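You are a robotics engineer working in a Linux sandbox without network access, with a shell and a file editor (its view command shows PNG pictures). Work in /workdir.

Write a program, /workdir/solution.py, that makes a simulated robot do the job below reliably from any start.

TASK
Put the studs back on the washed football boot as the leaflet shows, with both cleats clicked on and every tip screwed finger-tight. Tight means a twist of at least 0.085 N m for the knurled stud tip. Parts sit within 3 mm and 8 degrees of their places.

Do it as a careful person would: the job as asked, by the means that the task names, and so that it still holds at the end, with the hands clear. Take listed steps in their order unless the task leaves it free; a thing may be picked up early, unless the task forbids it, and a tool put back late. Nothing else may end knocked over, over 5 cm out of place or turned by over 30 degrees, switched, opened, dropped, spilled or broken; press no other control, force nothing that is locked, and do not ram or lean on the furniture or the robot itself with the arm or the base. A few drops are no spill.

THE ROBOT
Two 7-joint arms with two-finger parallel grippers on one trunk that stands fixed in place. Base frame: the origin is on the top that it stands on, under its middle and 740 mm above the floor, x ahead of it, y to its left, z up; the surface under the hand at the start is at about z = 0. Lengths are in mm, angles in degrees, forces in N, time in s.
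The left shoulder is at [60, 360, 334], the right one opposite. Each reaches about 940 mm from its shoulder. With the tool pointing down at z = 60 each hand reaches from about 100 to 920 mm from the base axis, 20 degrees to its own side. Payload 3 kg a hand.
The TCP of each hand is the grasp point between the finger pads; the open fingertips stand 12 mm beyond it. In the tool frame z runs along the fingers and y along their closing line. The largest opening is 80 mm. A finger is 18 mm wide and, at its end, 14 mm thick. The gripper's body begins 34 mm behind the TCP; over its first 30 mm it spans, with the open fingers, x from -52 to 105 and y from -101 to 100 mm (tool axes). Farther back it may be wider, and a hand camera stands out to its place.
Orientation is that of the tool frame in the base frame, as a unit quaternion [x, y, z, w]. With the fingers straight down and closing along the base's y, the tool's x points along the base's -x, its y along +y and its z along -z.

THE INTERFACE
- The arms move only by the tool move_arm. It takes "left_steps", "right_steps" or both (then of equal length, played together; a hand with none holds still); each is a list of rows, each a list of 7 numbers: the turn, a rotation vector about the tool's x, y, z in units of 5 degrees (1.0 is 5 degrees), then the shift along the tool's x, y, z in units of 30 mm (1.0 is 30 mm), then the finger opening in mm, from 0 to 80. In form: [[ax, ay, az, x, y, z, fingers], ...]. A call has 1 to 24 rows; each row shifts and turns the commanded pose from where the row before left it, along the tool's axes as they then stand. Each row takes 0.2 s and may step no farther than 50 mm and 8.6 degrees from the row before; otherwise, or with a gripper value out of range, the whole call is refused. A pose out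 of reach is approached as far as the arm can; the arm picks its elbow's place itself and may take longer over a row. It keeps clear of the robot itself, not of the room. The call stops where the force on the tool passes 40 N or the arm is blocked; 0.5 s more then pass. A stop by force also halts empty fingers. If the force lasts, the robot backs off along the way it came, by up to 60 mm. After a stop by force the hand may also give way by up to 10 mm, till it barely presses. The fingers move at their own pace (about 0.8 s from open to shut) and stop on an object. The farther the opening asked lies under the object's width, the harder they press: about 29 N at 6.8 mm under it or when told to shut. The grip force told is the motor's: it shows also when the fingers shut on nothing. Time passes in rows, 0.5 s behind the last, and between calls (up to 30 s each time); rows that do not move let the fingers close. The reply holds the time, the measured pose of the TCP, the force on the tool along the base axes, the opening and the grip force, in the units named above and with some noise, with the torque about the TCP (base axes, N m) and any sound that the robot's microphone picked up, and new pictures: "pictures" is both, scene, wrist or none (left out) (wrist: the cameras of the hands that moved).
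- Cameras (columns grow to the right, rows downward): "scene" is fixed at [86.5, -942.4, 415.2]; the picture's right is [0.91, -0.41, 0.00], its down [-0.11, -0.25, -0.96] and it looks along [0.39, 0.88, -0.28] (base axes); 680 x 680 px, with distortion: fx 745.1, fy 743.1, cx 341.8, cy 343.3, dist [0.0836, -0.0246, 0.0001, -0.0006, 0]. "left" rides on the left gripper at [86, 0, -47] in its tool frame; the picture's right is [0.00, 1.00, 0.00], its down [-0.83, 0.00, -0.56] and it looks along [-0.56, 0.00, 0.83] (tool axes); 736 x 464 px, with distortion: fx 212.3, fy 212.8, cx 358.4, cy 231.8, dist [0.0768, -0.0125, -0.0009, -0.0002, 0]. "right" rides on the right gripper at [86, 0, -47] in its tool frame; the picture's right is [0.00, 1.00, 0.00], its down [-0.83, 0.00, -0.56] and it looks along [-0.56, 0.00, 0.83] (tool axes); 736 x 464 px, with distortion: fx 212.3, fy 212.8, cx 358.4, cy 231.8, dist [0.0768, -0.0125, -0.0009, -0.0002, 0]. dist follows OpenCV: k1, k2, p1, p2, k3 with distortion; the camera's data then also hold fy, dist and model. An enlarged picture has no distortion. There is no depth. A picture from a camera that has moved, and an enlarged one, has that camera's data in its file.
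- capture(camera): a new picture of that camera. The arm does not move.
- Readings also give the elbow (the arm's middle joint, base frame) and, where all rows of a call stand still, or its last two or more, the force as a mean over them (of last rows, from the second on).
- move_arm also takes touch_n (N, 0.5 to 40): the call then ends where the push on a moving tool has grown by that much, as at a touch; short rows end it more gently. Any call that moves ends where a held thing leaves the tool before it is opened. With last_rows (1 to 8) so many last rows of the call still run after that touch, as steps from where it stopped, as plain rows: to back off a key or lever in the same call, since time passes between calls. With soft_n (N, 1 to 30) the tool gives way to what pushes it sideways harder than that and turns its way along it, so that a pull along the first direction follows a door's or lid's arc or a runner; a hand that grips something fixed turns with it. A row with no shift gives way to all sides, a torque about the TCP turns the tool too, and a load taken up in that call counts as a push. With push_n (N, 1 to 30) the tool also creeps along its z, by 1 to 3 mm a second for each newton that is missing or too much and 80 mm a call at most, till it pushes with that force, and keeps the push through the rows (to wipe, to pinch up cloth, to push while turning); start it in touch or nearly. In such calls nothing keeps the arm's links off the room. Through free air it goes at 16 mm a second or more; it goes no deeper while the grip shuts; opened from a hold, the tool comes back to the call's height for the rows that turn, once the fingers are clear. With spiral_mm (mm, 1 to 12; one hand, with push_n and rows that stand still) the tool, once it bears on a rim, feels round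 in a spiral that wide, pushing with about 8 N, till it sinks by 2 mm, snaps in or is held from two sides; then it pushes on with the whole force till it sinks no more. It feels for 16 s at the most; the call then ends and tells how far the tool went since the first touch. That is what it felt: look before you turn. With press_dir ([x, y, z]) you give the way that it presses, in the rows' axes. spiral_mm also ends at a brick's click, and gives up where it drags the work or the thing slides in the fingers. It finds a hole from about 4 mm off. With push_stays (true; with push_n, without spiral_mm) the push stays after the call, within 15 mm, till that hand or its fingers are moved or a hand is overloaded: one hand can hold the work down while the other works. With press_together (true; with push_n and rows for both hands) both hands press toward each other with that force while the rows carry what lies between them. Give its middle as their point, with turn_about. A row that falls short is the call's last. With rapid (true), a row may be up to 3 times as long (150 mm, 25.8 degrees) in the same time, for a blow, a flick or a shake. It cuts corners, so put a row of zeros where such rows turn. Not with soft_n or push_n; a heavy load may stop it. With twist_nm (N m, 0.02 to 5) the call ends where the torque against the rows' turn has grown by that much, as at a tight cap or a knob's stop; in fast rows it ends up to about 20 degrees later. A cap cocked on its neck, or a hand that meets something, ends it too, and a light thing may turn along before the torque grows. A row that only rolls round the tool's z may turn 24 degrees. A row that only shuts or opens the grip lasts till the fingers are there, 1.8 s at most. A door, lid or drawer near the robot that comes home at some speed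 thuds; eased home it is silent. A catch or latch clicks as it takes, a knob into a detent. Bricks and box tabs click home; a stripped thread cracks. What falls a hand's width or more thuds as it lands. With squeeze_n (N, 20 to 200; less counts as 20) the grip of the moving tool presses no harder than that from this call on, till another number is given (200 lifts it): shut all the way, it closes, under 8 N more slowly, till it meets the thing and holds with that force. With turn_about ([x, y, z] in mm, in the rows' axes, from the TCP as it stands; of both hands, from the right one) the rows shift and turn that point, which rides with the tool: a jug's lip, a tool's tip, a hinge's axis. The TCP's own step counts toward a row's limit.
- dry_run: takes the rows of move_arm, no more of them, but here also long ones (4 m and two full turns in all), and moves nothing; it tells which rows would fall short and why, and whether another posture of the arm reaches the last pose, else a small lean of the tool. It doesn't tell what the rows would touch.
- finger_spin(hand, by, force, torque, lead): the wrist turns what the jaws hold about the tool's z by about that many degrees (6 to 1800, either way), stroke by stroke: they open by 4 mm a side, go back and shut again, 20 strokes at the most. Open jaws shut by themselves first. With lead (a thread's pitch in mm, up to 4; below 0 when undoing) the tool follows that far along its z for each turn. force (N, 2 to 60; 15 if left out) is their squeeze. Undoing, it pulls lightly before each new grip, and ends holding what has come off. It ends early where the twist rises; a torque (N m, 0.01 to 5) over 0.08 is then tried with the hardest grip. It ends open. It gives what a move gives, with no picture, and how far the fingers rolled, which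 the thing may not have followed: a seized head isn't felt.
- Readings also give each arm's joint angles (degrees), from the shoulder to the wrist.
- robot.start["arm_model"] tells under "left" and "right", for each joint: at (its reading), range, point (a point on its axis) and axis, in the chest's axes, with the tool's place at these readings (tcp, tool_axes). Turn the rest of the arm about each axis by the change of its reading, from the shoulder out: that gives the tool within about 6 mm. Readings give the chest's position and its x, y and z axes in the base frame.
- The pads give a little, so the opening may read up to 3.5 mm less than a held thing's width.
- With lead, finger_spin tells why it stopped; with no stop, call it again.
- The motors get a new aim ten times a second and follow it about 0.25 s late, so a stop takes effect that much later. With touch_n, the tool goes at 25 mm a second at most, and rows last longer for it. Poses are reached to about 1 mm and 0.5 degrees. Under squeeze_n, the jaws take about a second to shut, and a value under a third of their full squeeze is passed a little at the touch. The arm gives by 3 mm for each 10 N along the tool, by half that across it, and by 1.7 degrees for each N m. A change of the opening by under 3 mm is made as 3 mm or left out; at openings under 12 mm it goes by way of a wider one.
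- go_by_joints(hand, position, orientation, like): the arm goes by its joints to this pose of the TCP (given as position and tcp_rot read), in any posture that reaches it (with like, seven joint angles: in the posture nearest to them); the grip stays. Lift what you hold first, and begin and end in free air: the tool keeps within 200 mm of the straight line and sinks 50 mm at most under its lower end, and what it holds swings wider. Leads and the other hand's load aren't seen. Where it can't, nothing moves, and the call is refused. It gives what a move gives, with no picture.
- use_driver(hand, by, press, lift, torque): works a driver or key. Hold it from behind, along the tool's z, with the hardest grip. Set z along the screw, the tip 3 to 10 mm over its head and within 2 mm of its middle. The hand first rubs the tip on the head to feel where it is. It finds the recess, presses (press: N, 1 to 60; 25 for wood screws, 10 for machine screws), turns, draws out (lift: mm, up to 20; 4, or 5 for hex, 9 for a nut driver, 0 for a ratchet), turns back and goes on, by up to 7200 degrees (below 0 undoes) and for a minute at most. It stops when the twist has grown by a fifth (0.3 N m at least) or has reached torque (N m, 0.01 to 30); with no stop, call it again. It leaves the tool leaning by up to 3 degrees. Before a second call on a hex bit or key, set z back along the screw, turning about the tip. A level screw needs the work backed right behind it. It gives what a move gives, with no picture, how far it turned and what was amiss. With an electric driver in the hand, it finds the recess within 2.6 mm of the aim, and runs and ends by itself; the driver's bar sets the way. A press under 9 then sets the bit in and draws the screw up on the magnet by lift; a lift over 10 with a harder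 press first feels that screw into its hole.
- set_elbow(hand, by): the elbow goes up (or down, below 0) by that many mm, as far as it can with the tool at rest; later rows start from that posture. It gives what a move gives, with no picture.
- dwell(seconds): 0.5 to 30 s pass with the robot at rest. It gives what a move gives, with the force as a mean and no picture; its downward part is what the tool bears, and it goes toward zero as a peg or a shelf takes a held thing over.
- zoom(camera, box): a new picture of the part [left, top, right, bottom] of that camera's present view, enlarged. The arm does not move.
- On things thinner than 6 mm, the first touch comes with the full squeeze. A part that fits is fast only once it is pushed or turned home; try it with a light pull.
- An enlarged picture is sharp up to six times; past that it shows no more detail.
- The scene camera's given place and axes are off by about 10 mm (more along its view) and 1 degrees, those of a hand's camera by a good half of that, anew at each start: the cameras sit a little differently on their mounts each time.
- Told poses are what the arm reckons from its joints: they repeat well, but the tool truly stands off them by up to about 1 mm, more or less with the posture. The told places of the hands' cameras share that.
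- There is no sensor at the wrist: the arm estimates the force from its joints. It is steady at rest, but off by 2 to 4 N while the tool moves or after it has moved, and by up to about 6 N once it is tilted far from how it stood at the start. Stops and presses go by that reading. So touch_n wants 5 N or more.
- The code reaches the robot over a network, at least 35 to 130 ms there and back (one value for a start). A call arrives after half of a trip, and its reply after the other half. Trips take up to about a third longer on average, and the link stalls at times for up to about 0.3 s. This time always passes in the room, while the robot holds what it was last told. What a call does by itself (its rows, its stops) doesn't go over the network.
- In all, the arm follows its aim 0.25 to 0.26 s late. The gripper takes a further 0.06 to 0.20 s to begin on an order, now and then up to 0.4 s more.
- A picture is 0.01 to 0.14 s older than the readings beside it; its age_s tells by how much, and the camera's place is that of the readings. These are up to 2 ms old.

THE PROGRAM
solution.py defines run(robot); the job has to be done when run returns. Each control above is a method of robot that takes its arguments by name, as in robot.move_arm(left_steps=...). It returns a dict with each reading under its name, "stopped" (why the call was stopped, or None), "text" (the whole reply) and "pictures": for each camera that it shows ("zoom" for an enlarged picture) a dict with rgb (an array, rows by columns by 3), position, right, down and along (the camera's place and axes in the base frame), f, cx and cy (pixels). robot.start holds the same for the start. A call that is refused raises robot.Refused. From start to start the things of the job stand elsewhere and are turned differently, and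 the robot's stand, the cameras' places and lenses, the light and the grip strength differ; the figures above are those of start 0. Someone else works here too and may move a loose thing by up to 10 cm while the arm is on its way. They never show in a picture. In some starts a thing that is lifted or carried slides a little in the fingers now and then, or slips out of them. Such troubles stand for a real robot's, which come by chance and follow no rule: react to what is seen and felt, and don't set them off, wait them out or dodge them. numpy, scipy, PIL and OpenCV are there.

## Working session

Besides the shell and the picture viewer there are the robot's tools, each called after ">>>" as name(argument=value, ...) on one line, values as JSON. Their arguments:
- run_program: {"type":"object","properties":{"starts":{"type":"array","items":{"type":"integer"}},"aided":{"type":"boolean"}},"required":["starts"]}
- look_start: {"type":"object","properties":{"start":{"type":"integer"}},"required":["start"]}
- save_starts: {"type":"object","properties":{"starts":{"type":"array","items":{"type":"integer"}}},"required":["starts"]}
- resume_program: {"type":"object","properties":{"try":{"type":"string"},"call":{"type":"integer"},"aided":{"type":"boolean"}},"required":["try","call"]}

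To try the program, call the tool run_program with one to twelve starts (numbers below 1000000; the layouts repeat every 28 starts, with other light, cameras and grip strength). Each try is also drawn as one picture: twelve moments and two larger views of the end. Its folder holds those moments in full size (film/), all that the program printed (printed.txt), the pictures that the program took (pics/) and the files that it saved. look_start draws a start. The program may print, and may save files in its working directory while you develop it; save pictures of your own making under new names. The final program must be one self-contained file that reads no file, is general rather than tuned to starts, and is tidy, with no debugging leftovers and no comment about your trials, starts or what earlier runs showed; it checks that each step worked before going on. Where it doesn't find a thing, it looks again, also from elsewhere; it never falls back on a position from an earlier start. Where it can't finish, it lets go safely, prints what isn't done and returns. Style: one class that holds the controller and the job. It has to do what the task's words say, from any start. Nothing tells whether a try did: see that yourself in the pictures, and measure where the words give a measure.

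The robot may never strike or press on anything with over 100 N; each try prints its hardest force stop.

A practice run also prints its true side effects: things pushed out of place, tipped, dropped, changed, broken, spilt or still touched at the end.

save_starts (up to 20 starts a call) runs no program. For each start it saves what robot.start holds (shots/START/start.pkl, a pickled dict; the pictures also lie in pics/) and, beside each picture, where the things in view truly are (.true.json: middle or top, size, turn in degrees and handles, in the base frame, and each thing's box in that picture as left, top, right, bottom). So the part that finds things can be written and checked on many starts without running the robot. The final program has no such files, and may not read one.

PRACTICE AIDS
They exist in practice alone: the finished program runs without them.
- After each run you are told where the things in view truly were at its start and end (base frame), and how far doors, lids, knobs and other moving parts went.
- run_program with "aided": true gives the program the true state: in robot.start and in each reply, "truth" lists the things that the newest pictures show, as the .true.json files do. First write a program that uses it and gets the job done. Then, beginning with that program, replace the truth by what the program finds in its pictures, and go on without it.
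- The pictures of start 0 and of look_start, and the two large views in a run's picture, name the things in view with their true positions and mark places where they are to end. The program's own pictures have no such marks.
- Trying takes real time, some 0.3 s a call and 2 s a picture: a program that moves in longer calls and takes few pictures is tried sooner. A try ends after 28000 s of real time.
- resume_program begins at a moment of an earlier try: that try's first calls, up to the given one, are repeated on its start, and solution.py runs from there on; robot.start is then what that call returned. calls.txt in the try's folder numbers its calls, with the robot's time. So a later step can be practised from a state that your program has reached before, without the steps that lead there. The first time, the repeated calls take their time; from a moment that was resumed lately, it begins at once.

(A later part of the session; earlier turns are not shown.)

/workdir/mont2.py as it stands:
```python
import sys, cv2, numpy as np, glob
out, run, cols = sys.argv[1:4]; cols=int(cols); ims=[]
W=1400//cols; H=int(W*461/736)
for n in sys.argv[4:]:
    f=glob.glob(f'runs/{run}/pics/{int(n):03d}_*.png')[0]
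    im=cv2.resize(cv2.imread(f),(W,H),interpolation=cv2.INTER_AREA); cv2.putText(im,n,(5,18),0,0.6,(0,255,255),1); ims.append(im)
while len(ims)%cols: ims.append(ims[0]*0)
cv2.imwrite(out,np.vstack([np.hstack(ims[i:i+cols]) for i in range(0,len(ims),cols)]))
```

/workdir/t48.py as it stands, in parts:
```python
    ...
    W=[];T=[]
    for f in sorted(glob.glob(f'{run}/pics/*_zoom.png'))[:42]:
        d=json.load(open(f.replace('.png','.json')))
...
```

View /tmp/a.png

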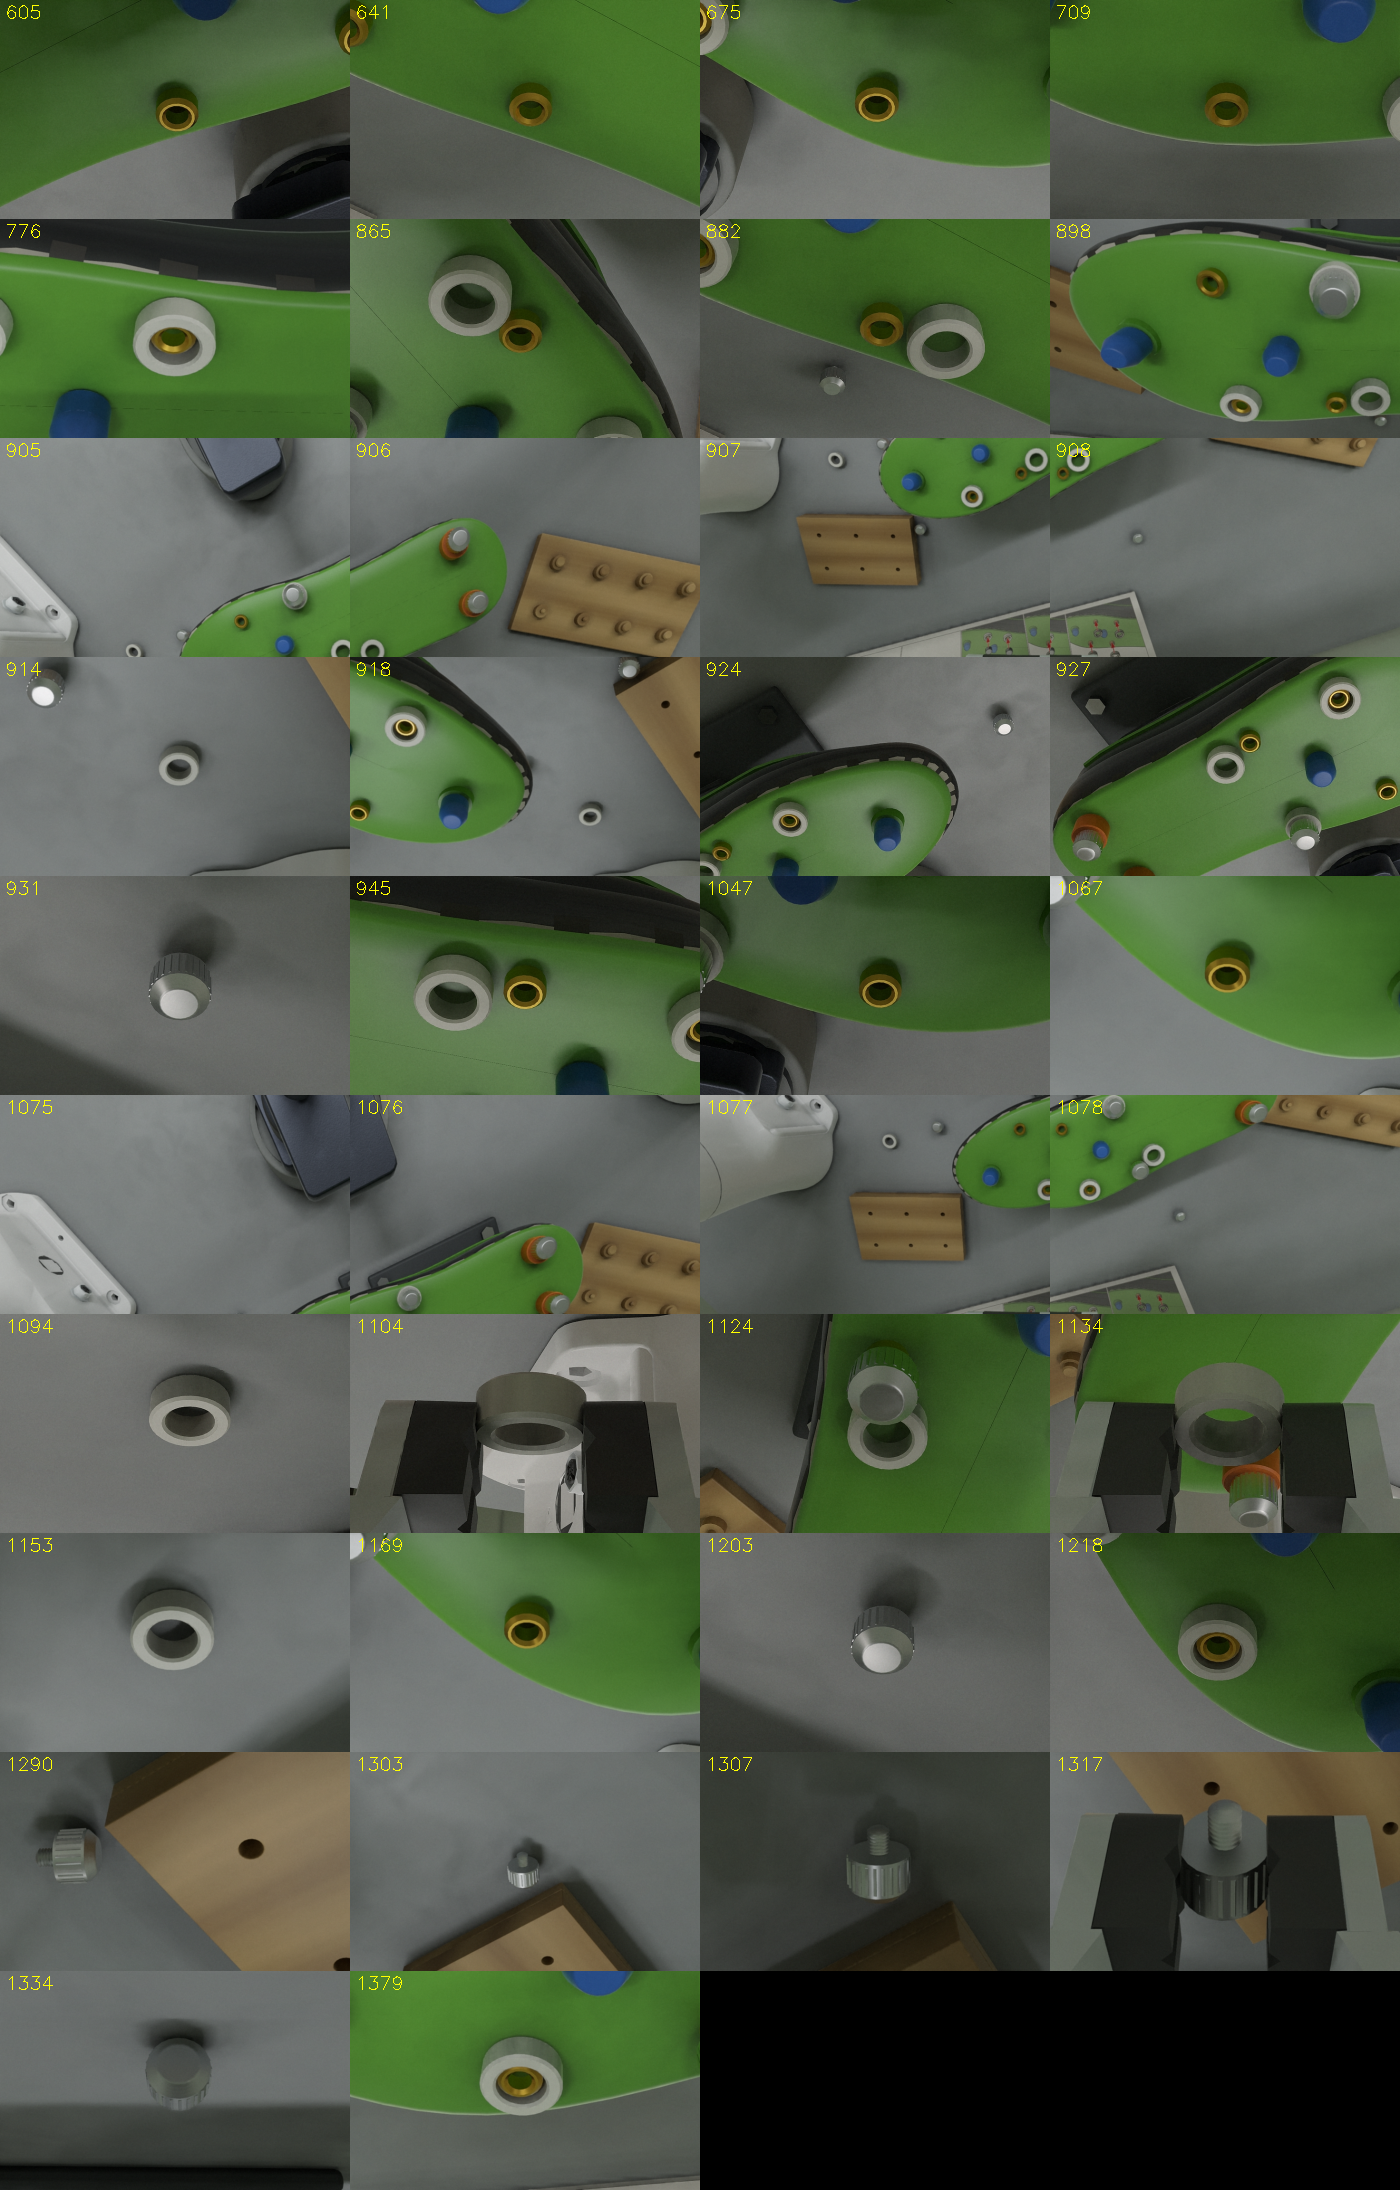

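```bash
cd /workdir && sed -n 1130,1480p job.py
```

```text
        """The kinds of part that the colours around a spot allow."""
        masks = self.hues(self.sample(picture, self.level_grid(spot, 8, 0.6)))
        shares = {name: mask.mean() for name, mask in masks.items()}
        grey = ["white"] if self.ground(spot) == PINS[0, 2] else ["tip", "white"]
        return [kind for kind in ("cleat", "orange") if shares[kind] > 0.15] or grey * int(shares["grey"] > 0.2)

    def is_fixture(self, spot):
        """Whether what shows at a spot is a seat, a bolt of the stand or a part of the robot."""
        own = self.local(spot, self.boot)
        return cdist([own], SEATS + 3 * UP).min() < 12 or cdist([own], BOLTS).min() < 18 or self.base_room(spot) < 0

    def parts_in(self, picture, grid):
        """The parts that a picture from high above shows on a grid; until seen closely they count as upright."""
        eye = self.viewpoint(picture)[0]
        found = []
        for spot, roundness in self.round_spots(picture, grid):
            if self.is_fixture(spot) or spot[2] > SOLE and self.boot_distance(spot[None] - 20 * UP)[0] > -3:
                continue
            spot = spot + (eye - spot) * (self.ground(spot) + 7 - spot[2]) / (eye[2] - spot[2])
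            guesses = [part for kind in self.kinds_at(picture, spot) for part in self.stances(kind, spot, 45)]
            if guesses:
                best = max(self.search(picture, guesses, 10),
                           key=lambda part: part["fit"] - self.tilt_of(part) % 180 / 900 * (part["kind"] != "tip"))
                if best["fit"] > 0.4:
                    found.append({**self.resting(best["kind"], best["at"], UP), "merit": best["fit"] + roundness})
        return found

    def survey(self, spots):
        """Looks down on table and sole around the spots, lists the boards and parts, and inspects the new parts."""
        pictures = [picture for spot in spots for picture in self.tiles(np.r_[spot[:2], 0])]
        self.find_boards(pictures)
        grids = self.table_grid(12, 0.8), self.placed(self.level_grid([0, 0, DECK + 7], (60, 140), 0.8), self.boot)
        around = 15 * np.array([[1, 1, 0], [1, -1, 0], [-1, 1, 0], [-1, -1, 0]])
        found = [part for part in self.loose
                 if part["merit"] == SURE or not any(self.in_sight(p, part["at"] + around).all() for p in pictures)]
        found += [part for picture in pictures for grid in grids for part in self.parts_in(picture, grid)]
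        found.sort(key=lambda part: -part["merit"])
        self.loose = []
        for part in found:
            others = self.loose + self.blanks * int(part["merit"] < LIKELY)
            if all(np.linalg.norm((part["at"] - other["at"]) * [1, 1, 0.25]) > 15 for other in others):
                self.loose.append(part)
        for part in sorted(self.loose, key=lambda part: part["at"][1]):
            if part["merit"] < SURE and (part["merit"] < LIKELY or self.ground(part["at"]) != PINS[0, 2]):
                self.inspect(part)

    def look_around(self):
        """Looks for parts ever further afield, and also under the boot; it yields after each round."""
        for lookouts in LOOKOUTS:
            yield self.survey(self.boot[:2] + lookouts)
            if lookouts is LOOKOUTS[0]:
                yield [self.inspect(self.resting("tip", nook, UP)) for nook in self.placed(NOOKS, self.boot)]

    def take_stock(self):
        """Looks around till both boards and all the parts are listed."""
        for _ in self.look_around():
            missing = Counter(kind for kind, _ in STEPS) - Counter(part["kind"] for part in self.loose)
            if len(self.boards) == len(BOARDS) and not missing:
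                return

    def inspect(self, part):
        """Examines a part from a distance, if a camera can be brought to see it; a likely one may need both cameras."""
        sight = self.lens["left"]["along"]
        attitudes = [attitude for attitude in itertools.product(range(0, 360, 30), (-15, 0, 15))
                     if self.can_see(part["at"] - 200 * self.attitude(*attitude) @ sight, part["at"], 6)]
        for hand in self.handiest(part["at"]):
            if self.look_at(hand, part["at"], (190, 280), attitudes) \
                    and (self.examine(hand, part) or part.get("merit", 0) < LIKELY):
                return

    def examine(self, hand, listed):
        """Looks closely at a listed part and lists it anew. Tells what it is and how it rests, or None if gone."""
        def credit(part):
            points, tangents = self.ribs(picture, part)
            knurl = self.borne_out(picture, slopes, points + part["at"], tangents) - 0.2 if len(points) else []
            return part["fit"] + np.sum(knurl) / 225 - 0.06 * (part["kind"] == "white")

        picture = self.zoom(hand, listed["at"], 24)
        self.loose = [known for known in self.loose if known is not listed]
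        guesses = [guess for kind in self.kinds_at(picture, listed["at"])
                   for guess in self.stances(kind, listed["at"], 12)]
        ranked = self.search(picture, guesses, 12, ribbed=True) if guesses else []
        likeliest = {(guess["kind"], self.tilt_of(guess)): guess for guess in ranked[::-1]}
        picture = self.cut_out(picture, listed["at"], 24, 8)
        slopes = self.slopes(picture["rgb"], max(0.9, 0.2 * self.scale_at(picture, listed["at"])))
        fitted = [self.refine(picture, guess, np.diag([3, 3, 0.1]), UP if self.tilt_of(guess) % 180 else None)
                  for guess in ranked[1:6] + list(likeliest.values())]
        known = 0.04 * (listed.get("merit") == SURE)
        best = max(fitted, key=lambda part: credit(part) + known * self.alike(part, listed), default=None)
        evidence = best and credit(best) + self.all_round(picture, slopes, best)
        if not best or evidence + 0.25 * self.stands_alone(picture, slopes, best) < 0.76 or self.is_fixture(best["at"]):
            self.blanks.append(listed)
            return None
        if best["kind"] in COLLARS and best["axis"] @ listed["axis"] < -0.5:
            best["axis"] = -best["axis"]
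        self.loose = [known for known in self.loose if np.linalg.norm(known["at"] - best["at"]) > 11]
        self.loose.append({**self.resting(best["kind"], best["at"], best["axis"]), "merit": SURE})
        return self.loose[-1]

    @staticmethod
    def alike(first, second):
        """Whether two parts are of one kind and rest the same way."""
        return first["kind"] == second["kind"] and first["axis"] @ second["axis"] > 0.96

    # ------------------------------------------------------------------ ways in and out

    def leeway(self, places, axes, opening, spare):
        """The hand's least distances, at each place, to the tall things and to the table and the low things."""
        points = self.hand_points(opening) @ axes.T + places[:, None]
        room, bases, seats, low = self.distances(points, spare)
        return np.minimum(room, bases), np.minimum.reduce([seats, low, points[:, :len(self.shell), 2].min(1) - 2])

    @staticmethod
    def crampedness(tall, low):
        return 10 * np.exp(-tall.min() / 4) + 4 * np.exp(-low.min() / 2.5)

    def way_out(self, place, axes, veer=0):
        """Places that lead a little up from a pose, and then back along the tool or veering off that line."""
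        return np.vstack([place, place + 8 * UP + np.outer(range(0, 170, 14), self.unit(veer - axes[:, 2]))])

    def way_in(self, place, axes, opening, spare, veer=0):
        """The way between free air and a pose near the table, with its cost, or None.

        The shapes of the tall things are drawn with some spare, which the way may use up.
        """
        places = self.way_out(place, axes, veer)
        for count in (1, len(places)):
            tall, low = self.leeway(places[:count], axes, opening, spare)
            if tall[:5].min() < -4 or low[:5].min() < 0:
                return None
        free = np.logical_and.accumulate((tall >= min(*tall[:5], 6)) & (low >= min(*low[:5], 3)))
        return {"places": places[free], "axes": axes, "opening": opening, "veer": veer,
                "room": np.minimum(tall, low + 5)[free], "cost": self.crampedness(tall[free], low[free])}

    def reach(self, hand, way):
        """The plan for an arm to come in along a way from the roomiest place on it that it can follow, or None."""
        posture = self.best_posture(hand, way["places"][0], way["axes"], clearance=8)
        if posture is None:
            return None
        chain = self.follow(hand, posture[0], [(place, way["axes"]) for place in way["places"][1:]])
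        gaps = self.arm_clearance(hand, chain, self.parked(self.other(hand), way["places"][0]))
        room = np.minimum(np.minimum(way["room"][:len(chain)], gaps), 28)[np.logical_and.accumulate(gaps > 8)]
        if room[4:].max(initial=0) < 9:
            return None
        door = 4 + (room - 0.5 * np.arange(len(room)))[4:].argmax()
        alike = sum(plan["hand"] == hand and np.linalg.norm(plan["places"][0] - way["places"][0]) < 30
                    and self.angle_between(plan["axes"], way["axes"]) < 30 for plan in self.failed)
        cost = way["cost"] + posture[1] + np.interp(room[door], [9, 14, 28], [3.5, 0.7, 0])
        return {**way, "hand": hand, "places": way["places"][:door + 1], "inmost": chain[0], "door": chain[door],
                "step": 2.5 if way["cost"] > 2 else 30, "cost": cost * (1 + alike / 4) + 2 * alike ** 2}

    def best_plan(self, hand, ways):
        """The cheapest plan along any of the ways, or None."""
        best = None
        for way in sorted(filter(None, ways), key=COST):
            if best and best["cost"] < way["cost"] + 0.3:
                break
            best = min(filter(None, (best, self.reach(hand, way))), key=COST, default=None)
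        return best

    def enter(self, plan):
        """Brings the tool in along a plan, till it is a short way from the end."""
        hand, self.underway = plan["hand"], plan
        self.park(self.other(hand), plan["places"][0])
        self.travel(hand, plan["door"])
        self.advance(plan, 4)

    def advance(self, plan, index):
        """Feels its way in to one of a plan's places, the more slowly the tighter the way is."""
        hand = plan["hand"]
        self.inside[hand] = plan
        self.glide(hand, plan["places"][index], plan["axes"], step=min(plan["step"], 5), touch_n=10)
        if self.state["stopped"]:
            raise Trouble(f"the {hand} hand met something")

    def leave(self, hand):
        """Takes the tool back out into free air."""
        plan = self.inside[hand]
        if plan:
            self.ease(hand)
            place = self.pose(hand)[0]
            if place[2] < plan["places"][1][2]:
                self.glide(hand, place + 9 * UP, step=plan["step"])
            self.inside[hand] = None
            self.glide(hand, plan["places"][-1], step=plan["step"])

    def ease(self, hand):
        """Backs off upward till the tool no longer presses."""
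        for _ in range(3):
            push = self.state[f"{hand}_ft_force"][2]
            if push > 5:
                self.glide(hand, self.pose(hand)[0] + 0.33 * push * UP)

    def settle(self, hand, place, axes=None):
        """Moves the tool to a pose in free air, and trims what the joints' friction leaves."""
        for _ in range(4):
            self.glide(hand, place, axes)
            if np.linalg.norm((self.pose(hand)[0] - place)[:2]) < 0.35:
                break

    def descend(self, hand, place, heights):
        """Lowers the tool toward a place till it touches, in steps that each trim what the joints' friction left."""
        for height in heights:
            self.glide(hand, place + height * UP, step=2, touch_n=9)
            if self.state["stopped"]:
                break

    def feel_down(self, hand, level):
        """Lowers the tool gently to a level or till it touches."""
        self.glide(hand, np.r_[self.pose(hand)[0][:2], level], step=1, touch_n=6)

    # ------------------------------------------------------------------ gripping and regripping

    def in_tool(self, part, place, axes):
        return {**part, "at": (part["at"] - place) @ axes, "axis": part["axis"] @ axes}

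    def between_pads(self, part, place, axes):
        """A part in the tool frame, once the pads have centred it and turned it square."""
        held = self.in_tool(part, place, axes)
        square = [1, 0, 1] if abs(held["axis"][1]) < 0.75 else [0, 1, 0]
        return {**held, "at": held["at"] * [1, 0, 1], "axis": self.unit(held["axis"] * square)}

    def in_room(self, held, place, axes):
        return {**held, "at": place + axes @ held["at"], "axis": axes @ held["axis"]}

    @staticmethod
    def lean_of(held):
        """The tilt of the tool at which a held part stands upright."""
        return np.degrees(np.arctan2(held["axis"][0], -held["axis"][2]))

    @staticmethod
    def pad_depth(axes, opening):
        """How far the open fingers' lowest corner lies under the TCP."""
        corners = np.array([[-9, 0, 10], [-7, 0, FINGERTIP], [7, 0, FINGERTIP], [9, 0, 10]])
        return -(corners @ axes[2]).min() + abs(axes[2, 1]) * (opening / 2 + 14)

    def grip_pose(self, part, grip):
        """The tool's pose and opening for a grip on a part's round body, and how far along the pads the body lies.

        A grip is (yaw, tilt, bank, aside, depth); the last two put the body in the pads' grooves or beside them.
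        """
        shape, axes, (aside, depth) = SHAPES[part["kind"]], self.attitude(*grip[:3]), grip[3:]
        opening = shape["width"] + 8 + 8 * abs(part["axis"][:2] @ axes[:2, 1])
        place = part["at"] + shape["grip"] * part["axis"] - aside * axes[:, 0]
        level = self.underside(part) + (1.2 if depth else shape["fingertips"]) + self.pad_depth(axes, opening)
        depth = max((place[2] - level) / axes[2, 2], depth)
        return place - depth * axes[:, 2], axes, opening, depth

    def grip_way(self, part, grip, veer=0):
        """The way in for a grip, if the hand has room and its camera sees the part on the way, else None."""
        place, axes, opening, depth = self.grip_pose(part, grip)
        way = self.way_in(place, axes, opening, part["at"], veer) if depth < 11.3 else None
        if way is None or not self.can_see(self.lens_at("left", way["places"][4], axes)["position"], part["at"], 1):
            return None
        return {**way, "part": part, "grip": np.array(grip, float), "held": self.between_pads(part, place, axes)}

    def polished(self, part, grip, rounds):
        """A grip that is changed in small random steps to be less cramped, with its cost."""
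        low, high = np.array([[grip[0] - 15, -38, -20, -6, 8], [grip[0] + 15, 64, 20, 6, 10.5]])
        best = np.inf, grip
        for step in range(rounds):
            change = self.dice.normal(0, [6, 4, 4, 1.5, 0.7]) * self.dice.uniform() * bool(step)
            grip = np.clip(best[1] + change, low, high)
            place, axes, opening, depth = self.grip_pose(part, grip)
            tall, beside = self.leeway(self.way_out(place, axes)[[0, 1, 3]], axes, opening, part["at"])
            flaws = max(depth - 11, 0) + max(0.3 - beside.min(), 0) + abs(grip[2]) / 25
            cost = self.crampedness(tall, beside) * np.exp(flaws)
            best = min(best, (cost, grip), key=itemgetter(0))
        return best

    def grips(self, part, tilts, only_roomy=False, anyhow=False):
        """Plans to grip a part: the roomy ones, by how nearly upright they hold it, and then the cramped ones.

        A lying part is taken across its axis, unless it may be taken anyhow.
        """
        if self.tilt_of(part) % 180 and not anyhow:
            heading = np.degrees(np.arctan2(*part["axis"][1::-1]))
            groups = [[(yaw, tilt, 0, np.clip(-tilt / 6, -2, 2), 9)]
                      for yaw in (heading, heading + 180) for tilt in tilts]
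        else:
            groups = [[(yaw, tilt, 0, aside, 9) for yaw in range(0, 360, 8) for aside in (-5, 5)] for tilt in tilts]
            groups = [[(yaw, 0, 0, 0, 0) for yaw in range(0, 360, 8)]] * (self.tilt_of(part) == 0) + groups
        groups.sort(key=lambda group: abs(self.lean_of({"axis": part["axis"] @ self.attitude(*group[0][:2])})))
        cramped = []
        for group in groups:
            ways = [self.grip_way(part, grip) for grip in group]
            plans = sorted(filter(None, (self.best_plan(hand, ways) for hand in self.sole)), key=COST)
            yield from (plan for plan in plans if plan["cost"] < ROOMY)
            cramped += [plan for plan in plans if plan["cost"] >= ROOMY]
        if not only_roomy:
            seeds = {}
            rated = [self.polished(part, grip, 1) for group in groups for grip in group]
            for _, grip in sorted(rated, key=itemgetter(0)):
                seeds.setdefault((grip[0] // 24, grip[1] // 16), grip)
            for seed in list(seeds.values())[:16]:
                grip = self.polished(part, seed, 200)[1]
                ways = [self.grip_way(part, grip, veer) for veer in VEERS]
                cramped += filter(None, (self.best_plan(hand, ways) for hand in self.sole))
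            yield from sorted(cramped, key=COST)

    def straight_grip(self, part, hands):
        """The best plan to grip an upright part from straight above with room to spare, or None."""
        ways = [self.grip_way(part, (yaw, 0, 0, 0, 0)) for yaw in range(0, 360, 12)] * (self.tilt_of(part) == 0)
        ways = [way for way in ways if way and way["cost"] < ROOMY]
        plan = min(filter(None, (self.best_plan(hand, ways) for hand in hands)), key=COST, default=None)
        return plan if plan and plan["cost"] < ROOMY + 1 else None

    def free_spots(self, spare):
        """Places with room to set a part down: on the table, the roomiest first, and then on the block."""
        spots = self.level_grid([400, self.boot[1], 5], (240, 480), 40).reshape(-1, 3)
        room = np.minimum.reduce([self.room_distance(spots + 90 * UP) - 25, self.room_distance(spots),
                                  1.5 * self.low_distance(spots, spare), self.base_room(spots) - 50])
        stretch = np.max([np.linalg.norm((spots - self.shoulder[hand])[:, :2], axis=1) for hand in HANDS], axis=0)
        order = np.argsort(stretch / 5 - np.minimum(room, 110))
        spots = list(spots[order][room[order] > 50][::2][:24])
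        if "block" in self.boards:
            rim = np.array([[x, y, 45] for x in (-64, -25, 25, 64) for y in (-38, 0, 38) if abs(x) == 64 or y])
            spots += [spot for spot in self.placed(rim, self.boards["block"])
                      if all(np.linalg.norm((spot - part["at"])[:2]) > 30 for part in self.loose)]
        return spots

    def releases(self, hand, held, tilts, spare, every=False):
        """Plans to set a held part down with the tool at these tilts: the best one for each spot, or every one.

        The tool stays above a floor that keeps the fingertips off the ground.
        """
        for tilt, spot in itertools.product(tilts, self.free_spots(spare)):
            ways = []
            for yaw in range(0, 360, 20):
                axes = self.attitude(yaw, tilt)
                part = self.resting(held["kind"], spot, axes @ held["axis"])
                place = part["at"] - axes @ held["at"]
                floor = self.ground(spot) + self.pad_depth(axes, 0) + 1.7
                place[2] = max(place[2], floor)
                way = self.way_in(place, axes, SHAPES[held["kind"]]["width"] + 8, spare)
                rests = min(SHAPES[held["kind"]]["tilts"], key=lambda tilt: abs(tilt - self.tilt_of(part)))
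                axis = self.turn(2, np.degrees(np.arctan2(*part["axis"][1::-1]))) @ self.turn(1, rests) @ UP
                rested = {**self.resting(held["kind"], spot, axis), "merit": SURE}
                ways.append(way and {**way, "floor": floor, "part": rested})
                if place[2] + (self.shell @ axes[2]).min() < 2.5:
                    break
            plans = (self.best_plan(hand, group) for group in (np.c_[ways] if every else [ways]))
            yield from (plan for plan in plans if plan and plan["cost"] < 6)

    def plan_standing(self, hand, held, hands, spare):
        """A plan to stand a held part up where one of the hands can grip it from straight above, or None."""
        lean = self.lean_of(held)
        key = hand, held["kind"], round(lean), round(held["at"][0]), tuple(hands)
        if key not in self.memo and abs(held["axis"][1]) < 0.5:
            slacks = np.array([0] if abs(lean) < 28 else [0, 3, 6] if held["kind"] == "tip" else [0, 9, 18, 27, 33])
            tilts = [tilt for tilt in lean - np.sign(lean) * slacks if -52 < tilt < 62]
```

View /workdir/runs/054_start197/film.png

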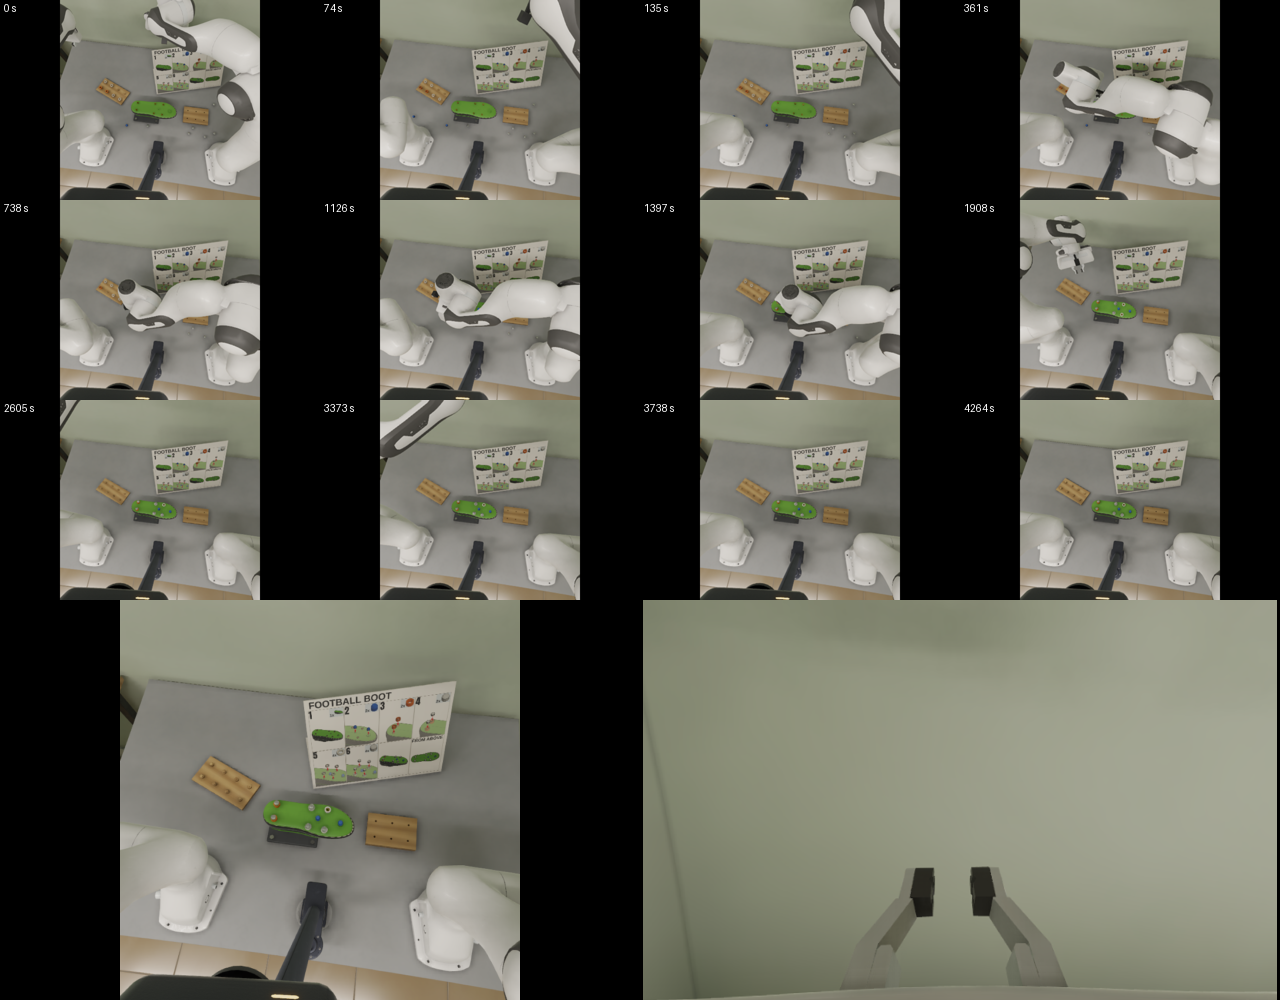

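```bash
cd /workdir && ls runs/054_start197/pics/ | grep png | sort -n | sed 's/_zoom.png//' | tr '\n' ' ' | cut -c1-2600; echo; ls runs/054_start197/film; grep -c . runs/054_start197/calls.txt; grep finger_spin runs/054_start197/calls.txt | tr '\n' ';'
```

```text
000_left.png 000_right.png 000_scene.png 007_left.png 008 010 015 016 019 020 024 025 030 031 039_right.png 040 041 044 045 049 050 053 054 059 060 068 069 070 071 079 080 081 082 088 089 090 091 097 098 100 101 108 115 123 126 131 138 145 149 156 166 183 184 185 186 198 209 232 243 269 284 285 310 323 324 326 327 331 336 347 367 382 383 411 426 427 449 460 471 487 488 510 526 527 528 529 533 538 548 549 550 551 558 568 589 597 598 599 600 607 613 620 630 651 668 669 711 729 730 776 790 791 813 828 829 846 861 862 882 897 898 923 940 941 992 1002 1022 1036 1037 1084 1094 1111 1125 1126 1166 1167 1168 1169 1175 1176 1177 1178 1184 1185 1186 1187 1194 1195 1196 1197 1202 1205 1211 1216 1219 1222 1225 1231 1236 1239 1242 1246 1249 1252 1257 1258 1259 1260 1266 1267 1268 1269 1276 1277 1278 1279 1285 1286 1287 1288 1294 1300 1306 1307 1308 1309 1312 1313 1314 1315 1319 1320 1321 1322 1328 1329 1330 1331 1337 1340 1343 1350 1351 1352 1353 1359 1360 1361 1362 1368 1369 1370 1371 1377 1378 1379 1380 1385 1388 1394 1399 1402 1405 1408 1414 1419 1422 1425 1429 1432 1436 1441 1442 1443 1444 1450 1451 1452 1453 1459 1460 1461 1462 1468 1469 1470 1471 1477 1483 1487 1493 1494 1495 1496 1499 1500 1501 1502 1506 1507 1508 1509 1515 1516 1517 1518 1525 1528 1534 1535 1536 1537 1543 1544 1545 1546 1552 1553 1554 1555 1561 1562 1563 1564 1569 1572 1578 1583 1586 1589 1592 1598 1603 1606 1609 1613 1617 1620 1625 1626 1627 1628 1634 1635 1636 1637 1643 1644 1645 1646 1652 1653 1654 1655 1661 1669 1672 1678 1679 1680 1681 1684 1685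 1686 1687 1691 1692 1693 1694 1700 1701 1702 1703 1709 1712 1719 1720 1721 1722 1728 1729 1730 1731 1737 1738 1739 1740 1746 1747 1748 1749 1754 1757 1763 1766 1771 1774 1777 1780 1787 1792 1795 1798 1802 1805 1808 1813 1814 1815 1816 1822 1823 1824 1825 1832 1833 1834 1835 1841 1842 1843 1844 1849 1852 1859 1863 1869 1870 1871 1872 1875 1876 1877 1878 1882 1883 1884 1885 1891 1892 1893 1894 1900 1906 1907 1908 1909 1915 1916 1917 1918 1924 1925 1926 1927 1934 1935 1936 1937 1942 1947 1950 1956 1959 1964 1967 1970 1973 1980 1985 1988 1991 1995 1998 2001 2006 2007 2008 2009 2015 2016 2017 2018 2024 2025 2026 2027 2033 2034 2035 2036 2042 2050 2056 2057 2058 2059 2062 2063 2064 2065 2069 2070 2071 2072 2078 2079 2080 2081 2087 2093 2094 2095 2096 2102 2103 2104 2105 2111 2112 2113 2114 2120 2121 2122 2123 2128 2133 2136 2143 2149 2154 2157 2160 2163 2170 2175 2178 2181 2185 2188 2191 2196 2197 2198 2199 2205 2206 2207 2208 2214 2215 2216 2217 2223 2224 2225 2226 2232 2239 2245 2246 2247 2248 2251 2252 2253 2254 2258 2259 2260 2261 2267 2268 2269 22

00_0s.png
01_74s.png
02_135s.png
03_361s.png
04_738s.png
05_1126s.png
06_1397s.png
07_1908s.png
08_2605s.png
09_3373s.png
10_3738s.png
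11_4264s.png
2575
646 1191.4 s finger_spin;647 1217.0 s finger_spin;708 1326.9 s finger_spin;709 1352.5 s finger_spin;918 1670.2 s finger_spin;919 1697.7 s finger_spin;1009 1867.4 s finger_spin;1010 1893.0 s finger_spin;1091 2049.0 s finger_spin;1092 2074.6 s finger_spin;
```

```bash
cd /workdir && python mont2.py /tmp/a.png 054_start197 4 510 526 527 528 529 533 538 548 549 550 551 558 568 589 597 598 599 600 607 613 620 630 651 711 923 992 1002 1022 1084 1094 1111 1166 1167 1168 1169 1175 1176 1177 1178 1184
```

```text
(no output)
```

View /tmp/a.png

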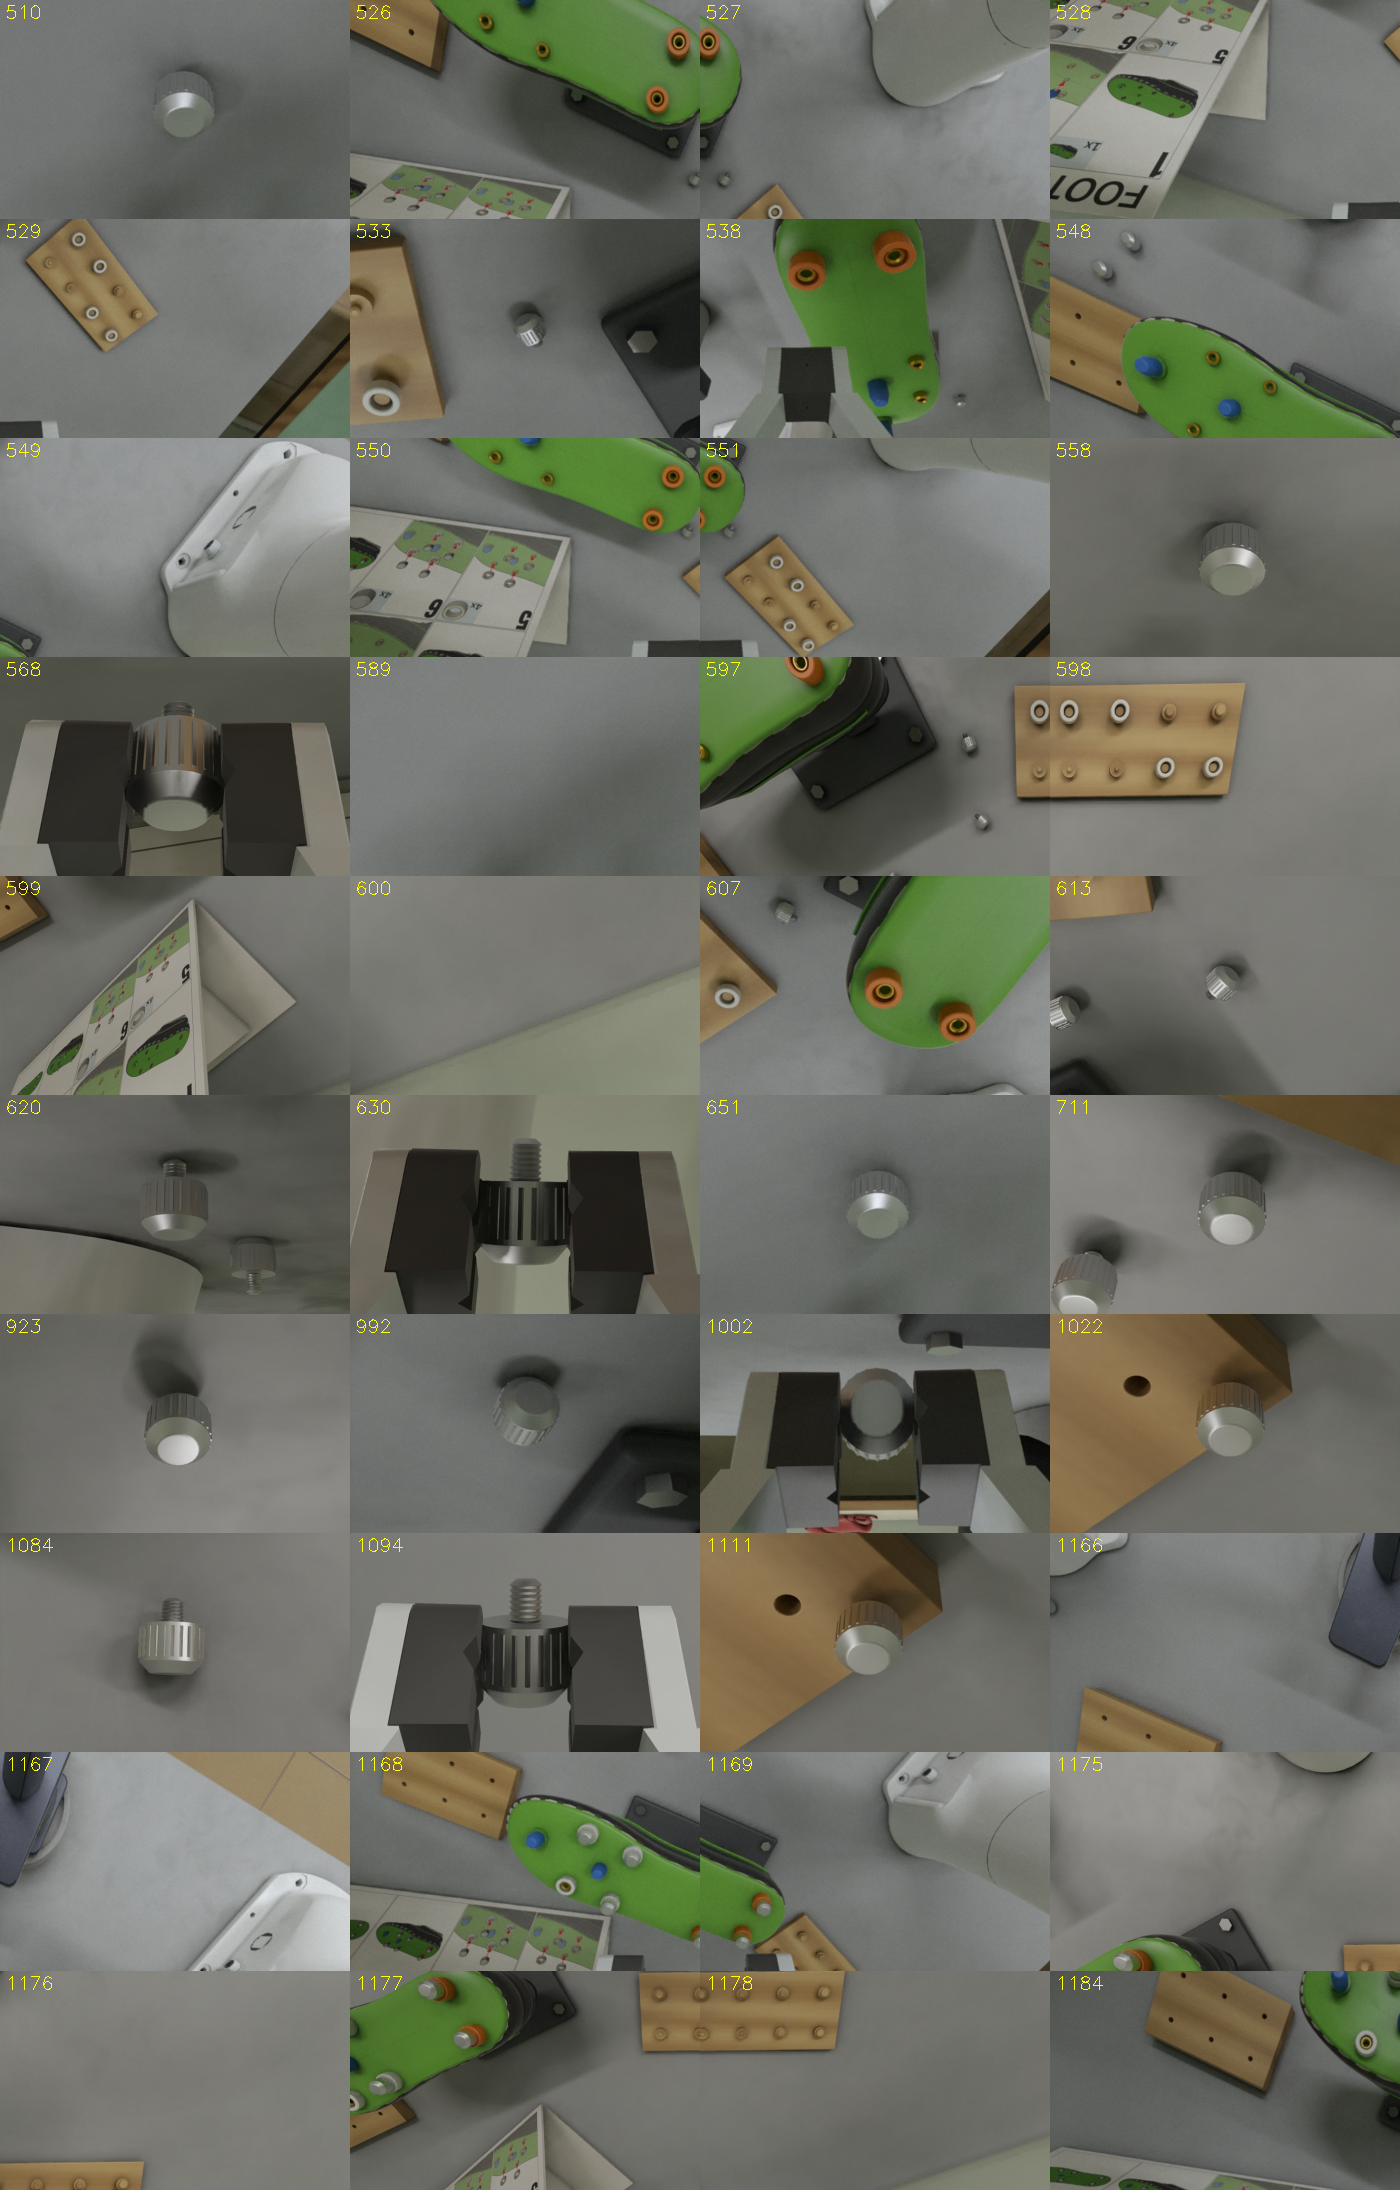

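```bash
cd /workdir && python mont2.py /tmp/a.png 054_start197 4 1166 1185 1186 1187 1194 1195 1196 1197 1202 1205 1211 1216 1285 1286 1287 1288 1294 1300 1328 1329 1330 1331 1337 1340 184 185 186 198 209 232 243 269
```

```text
(no output)
```

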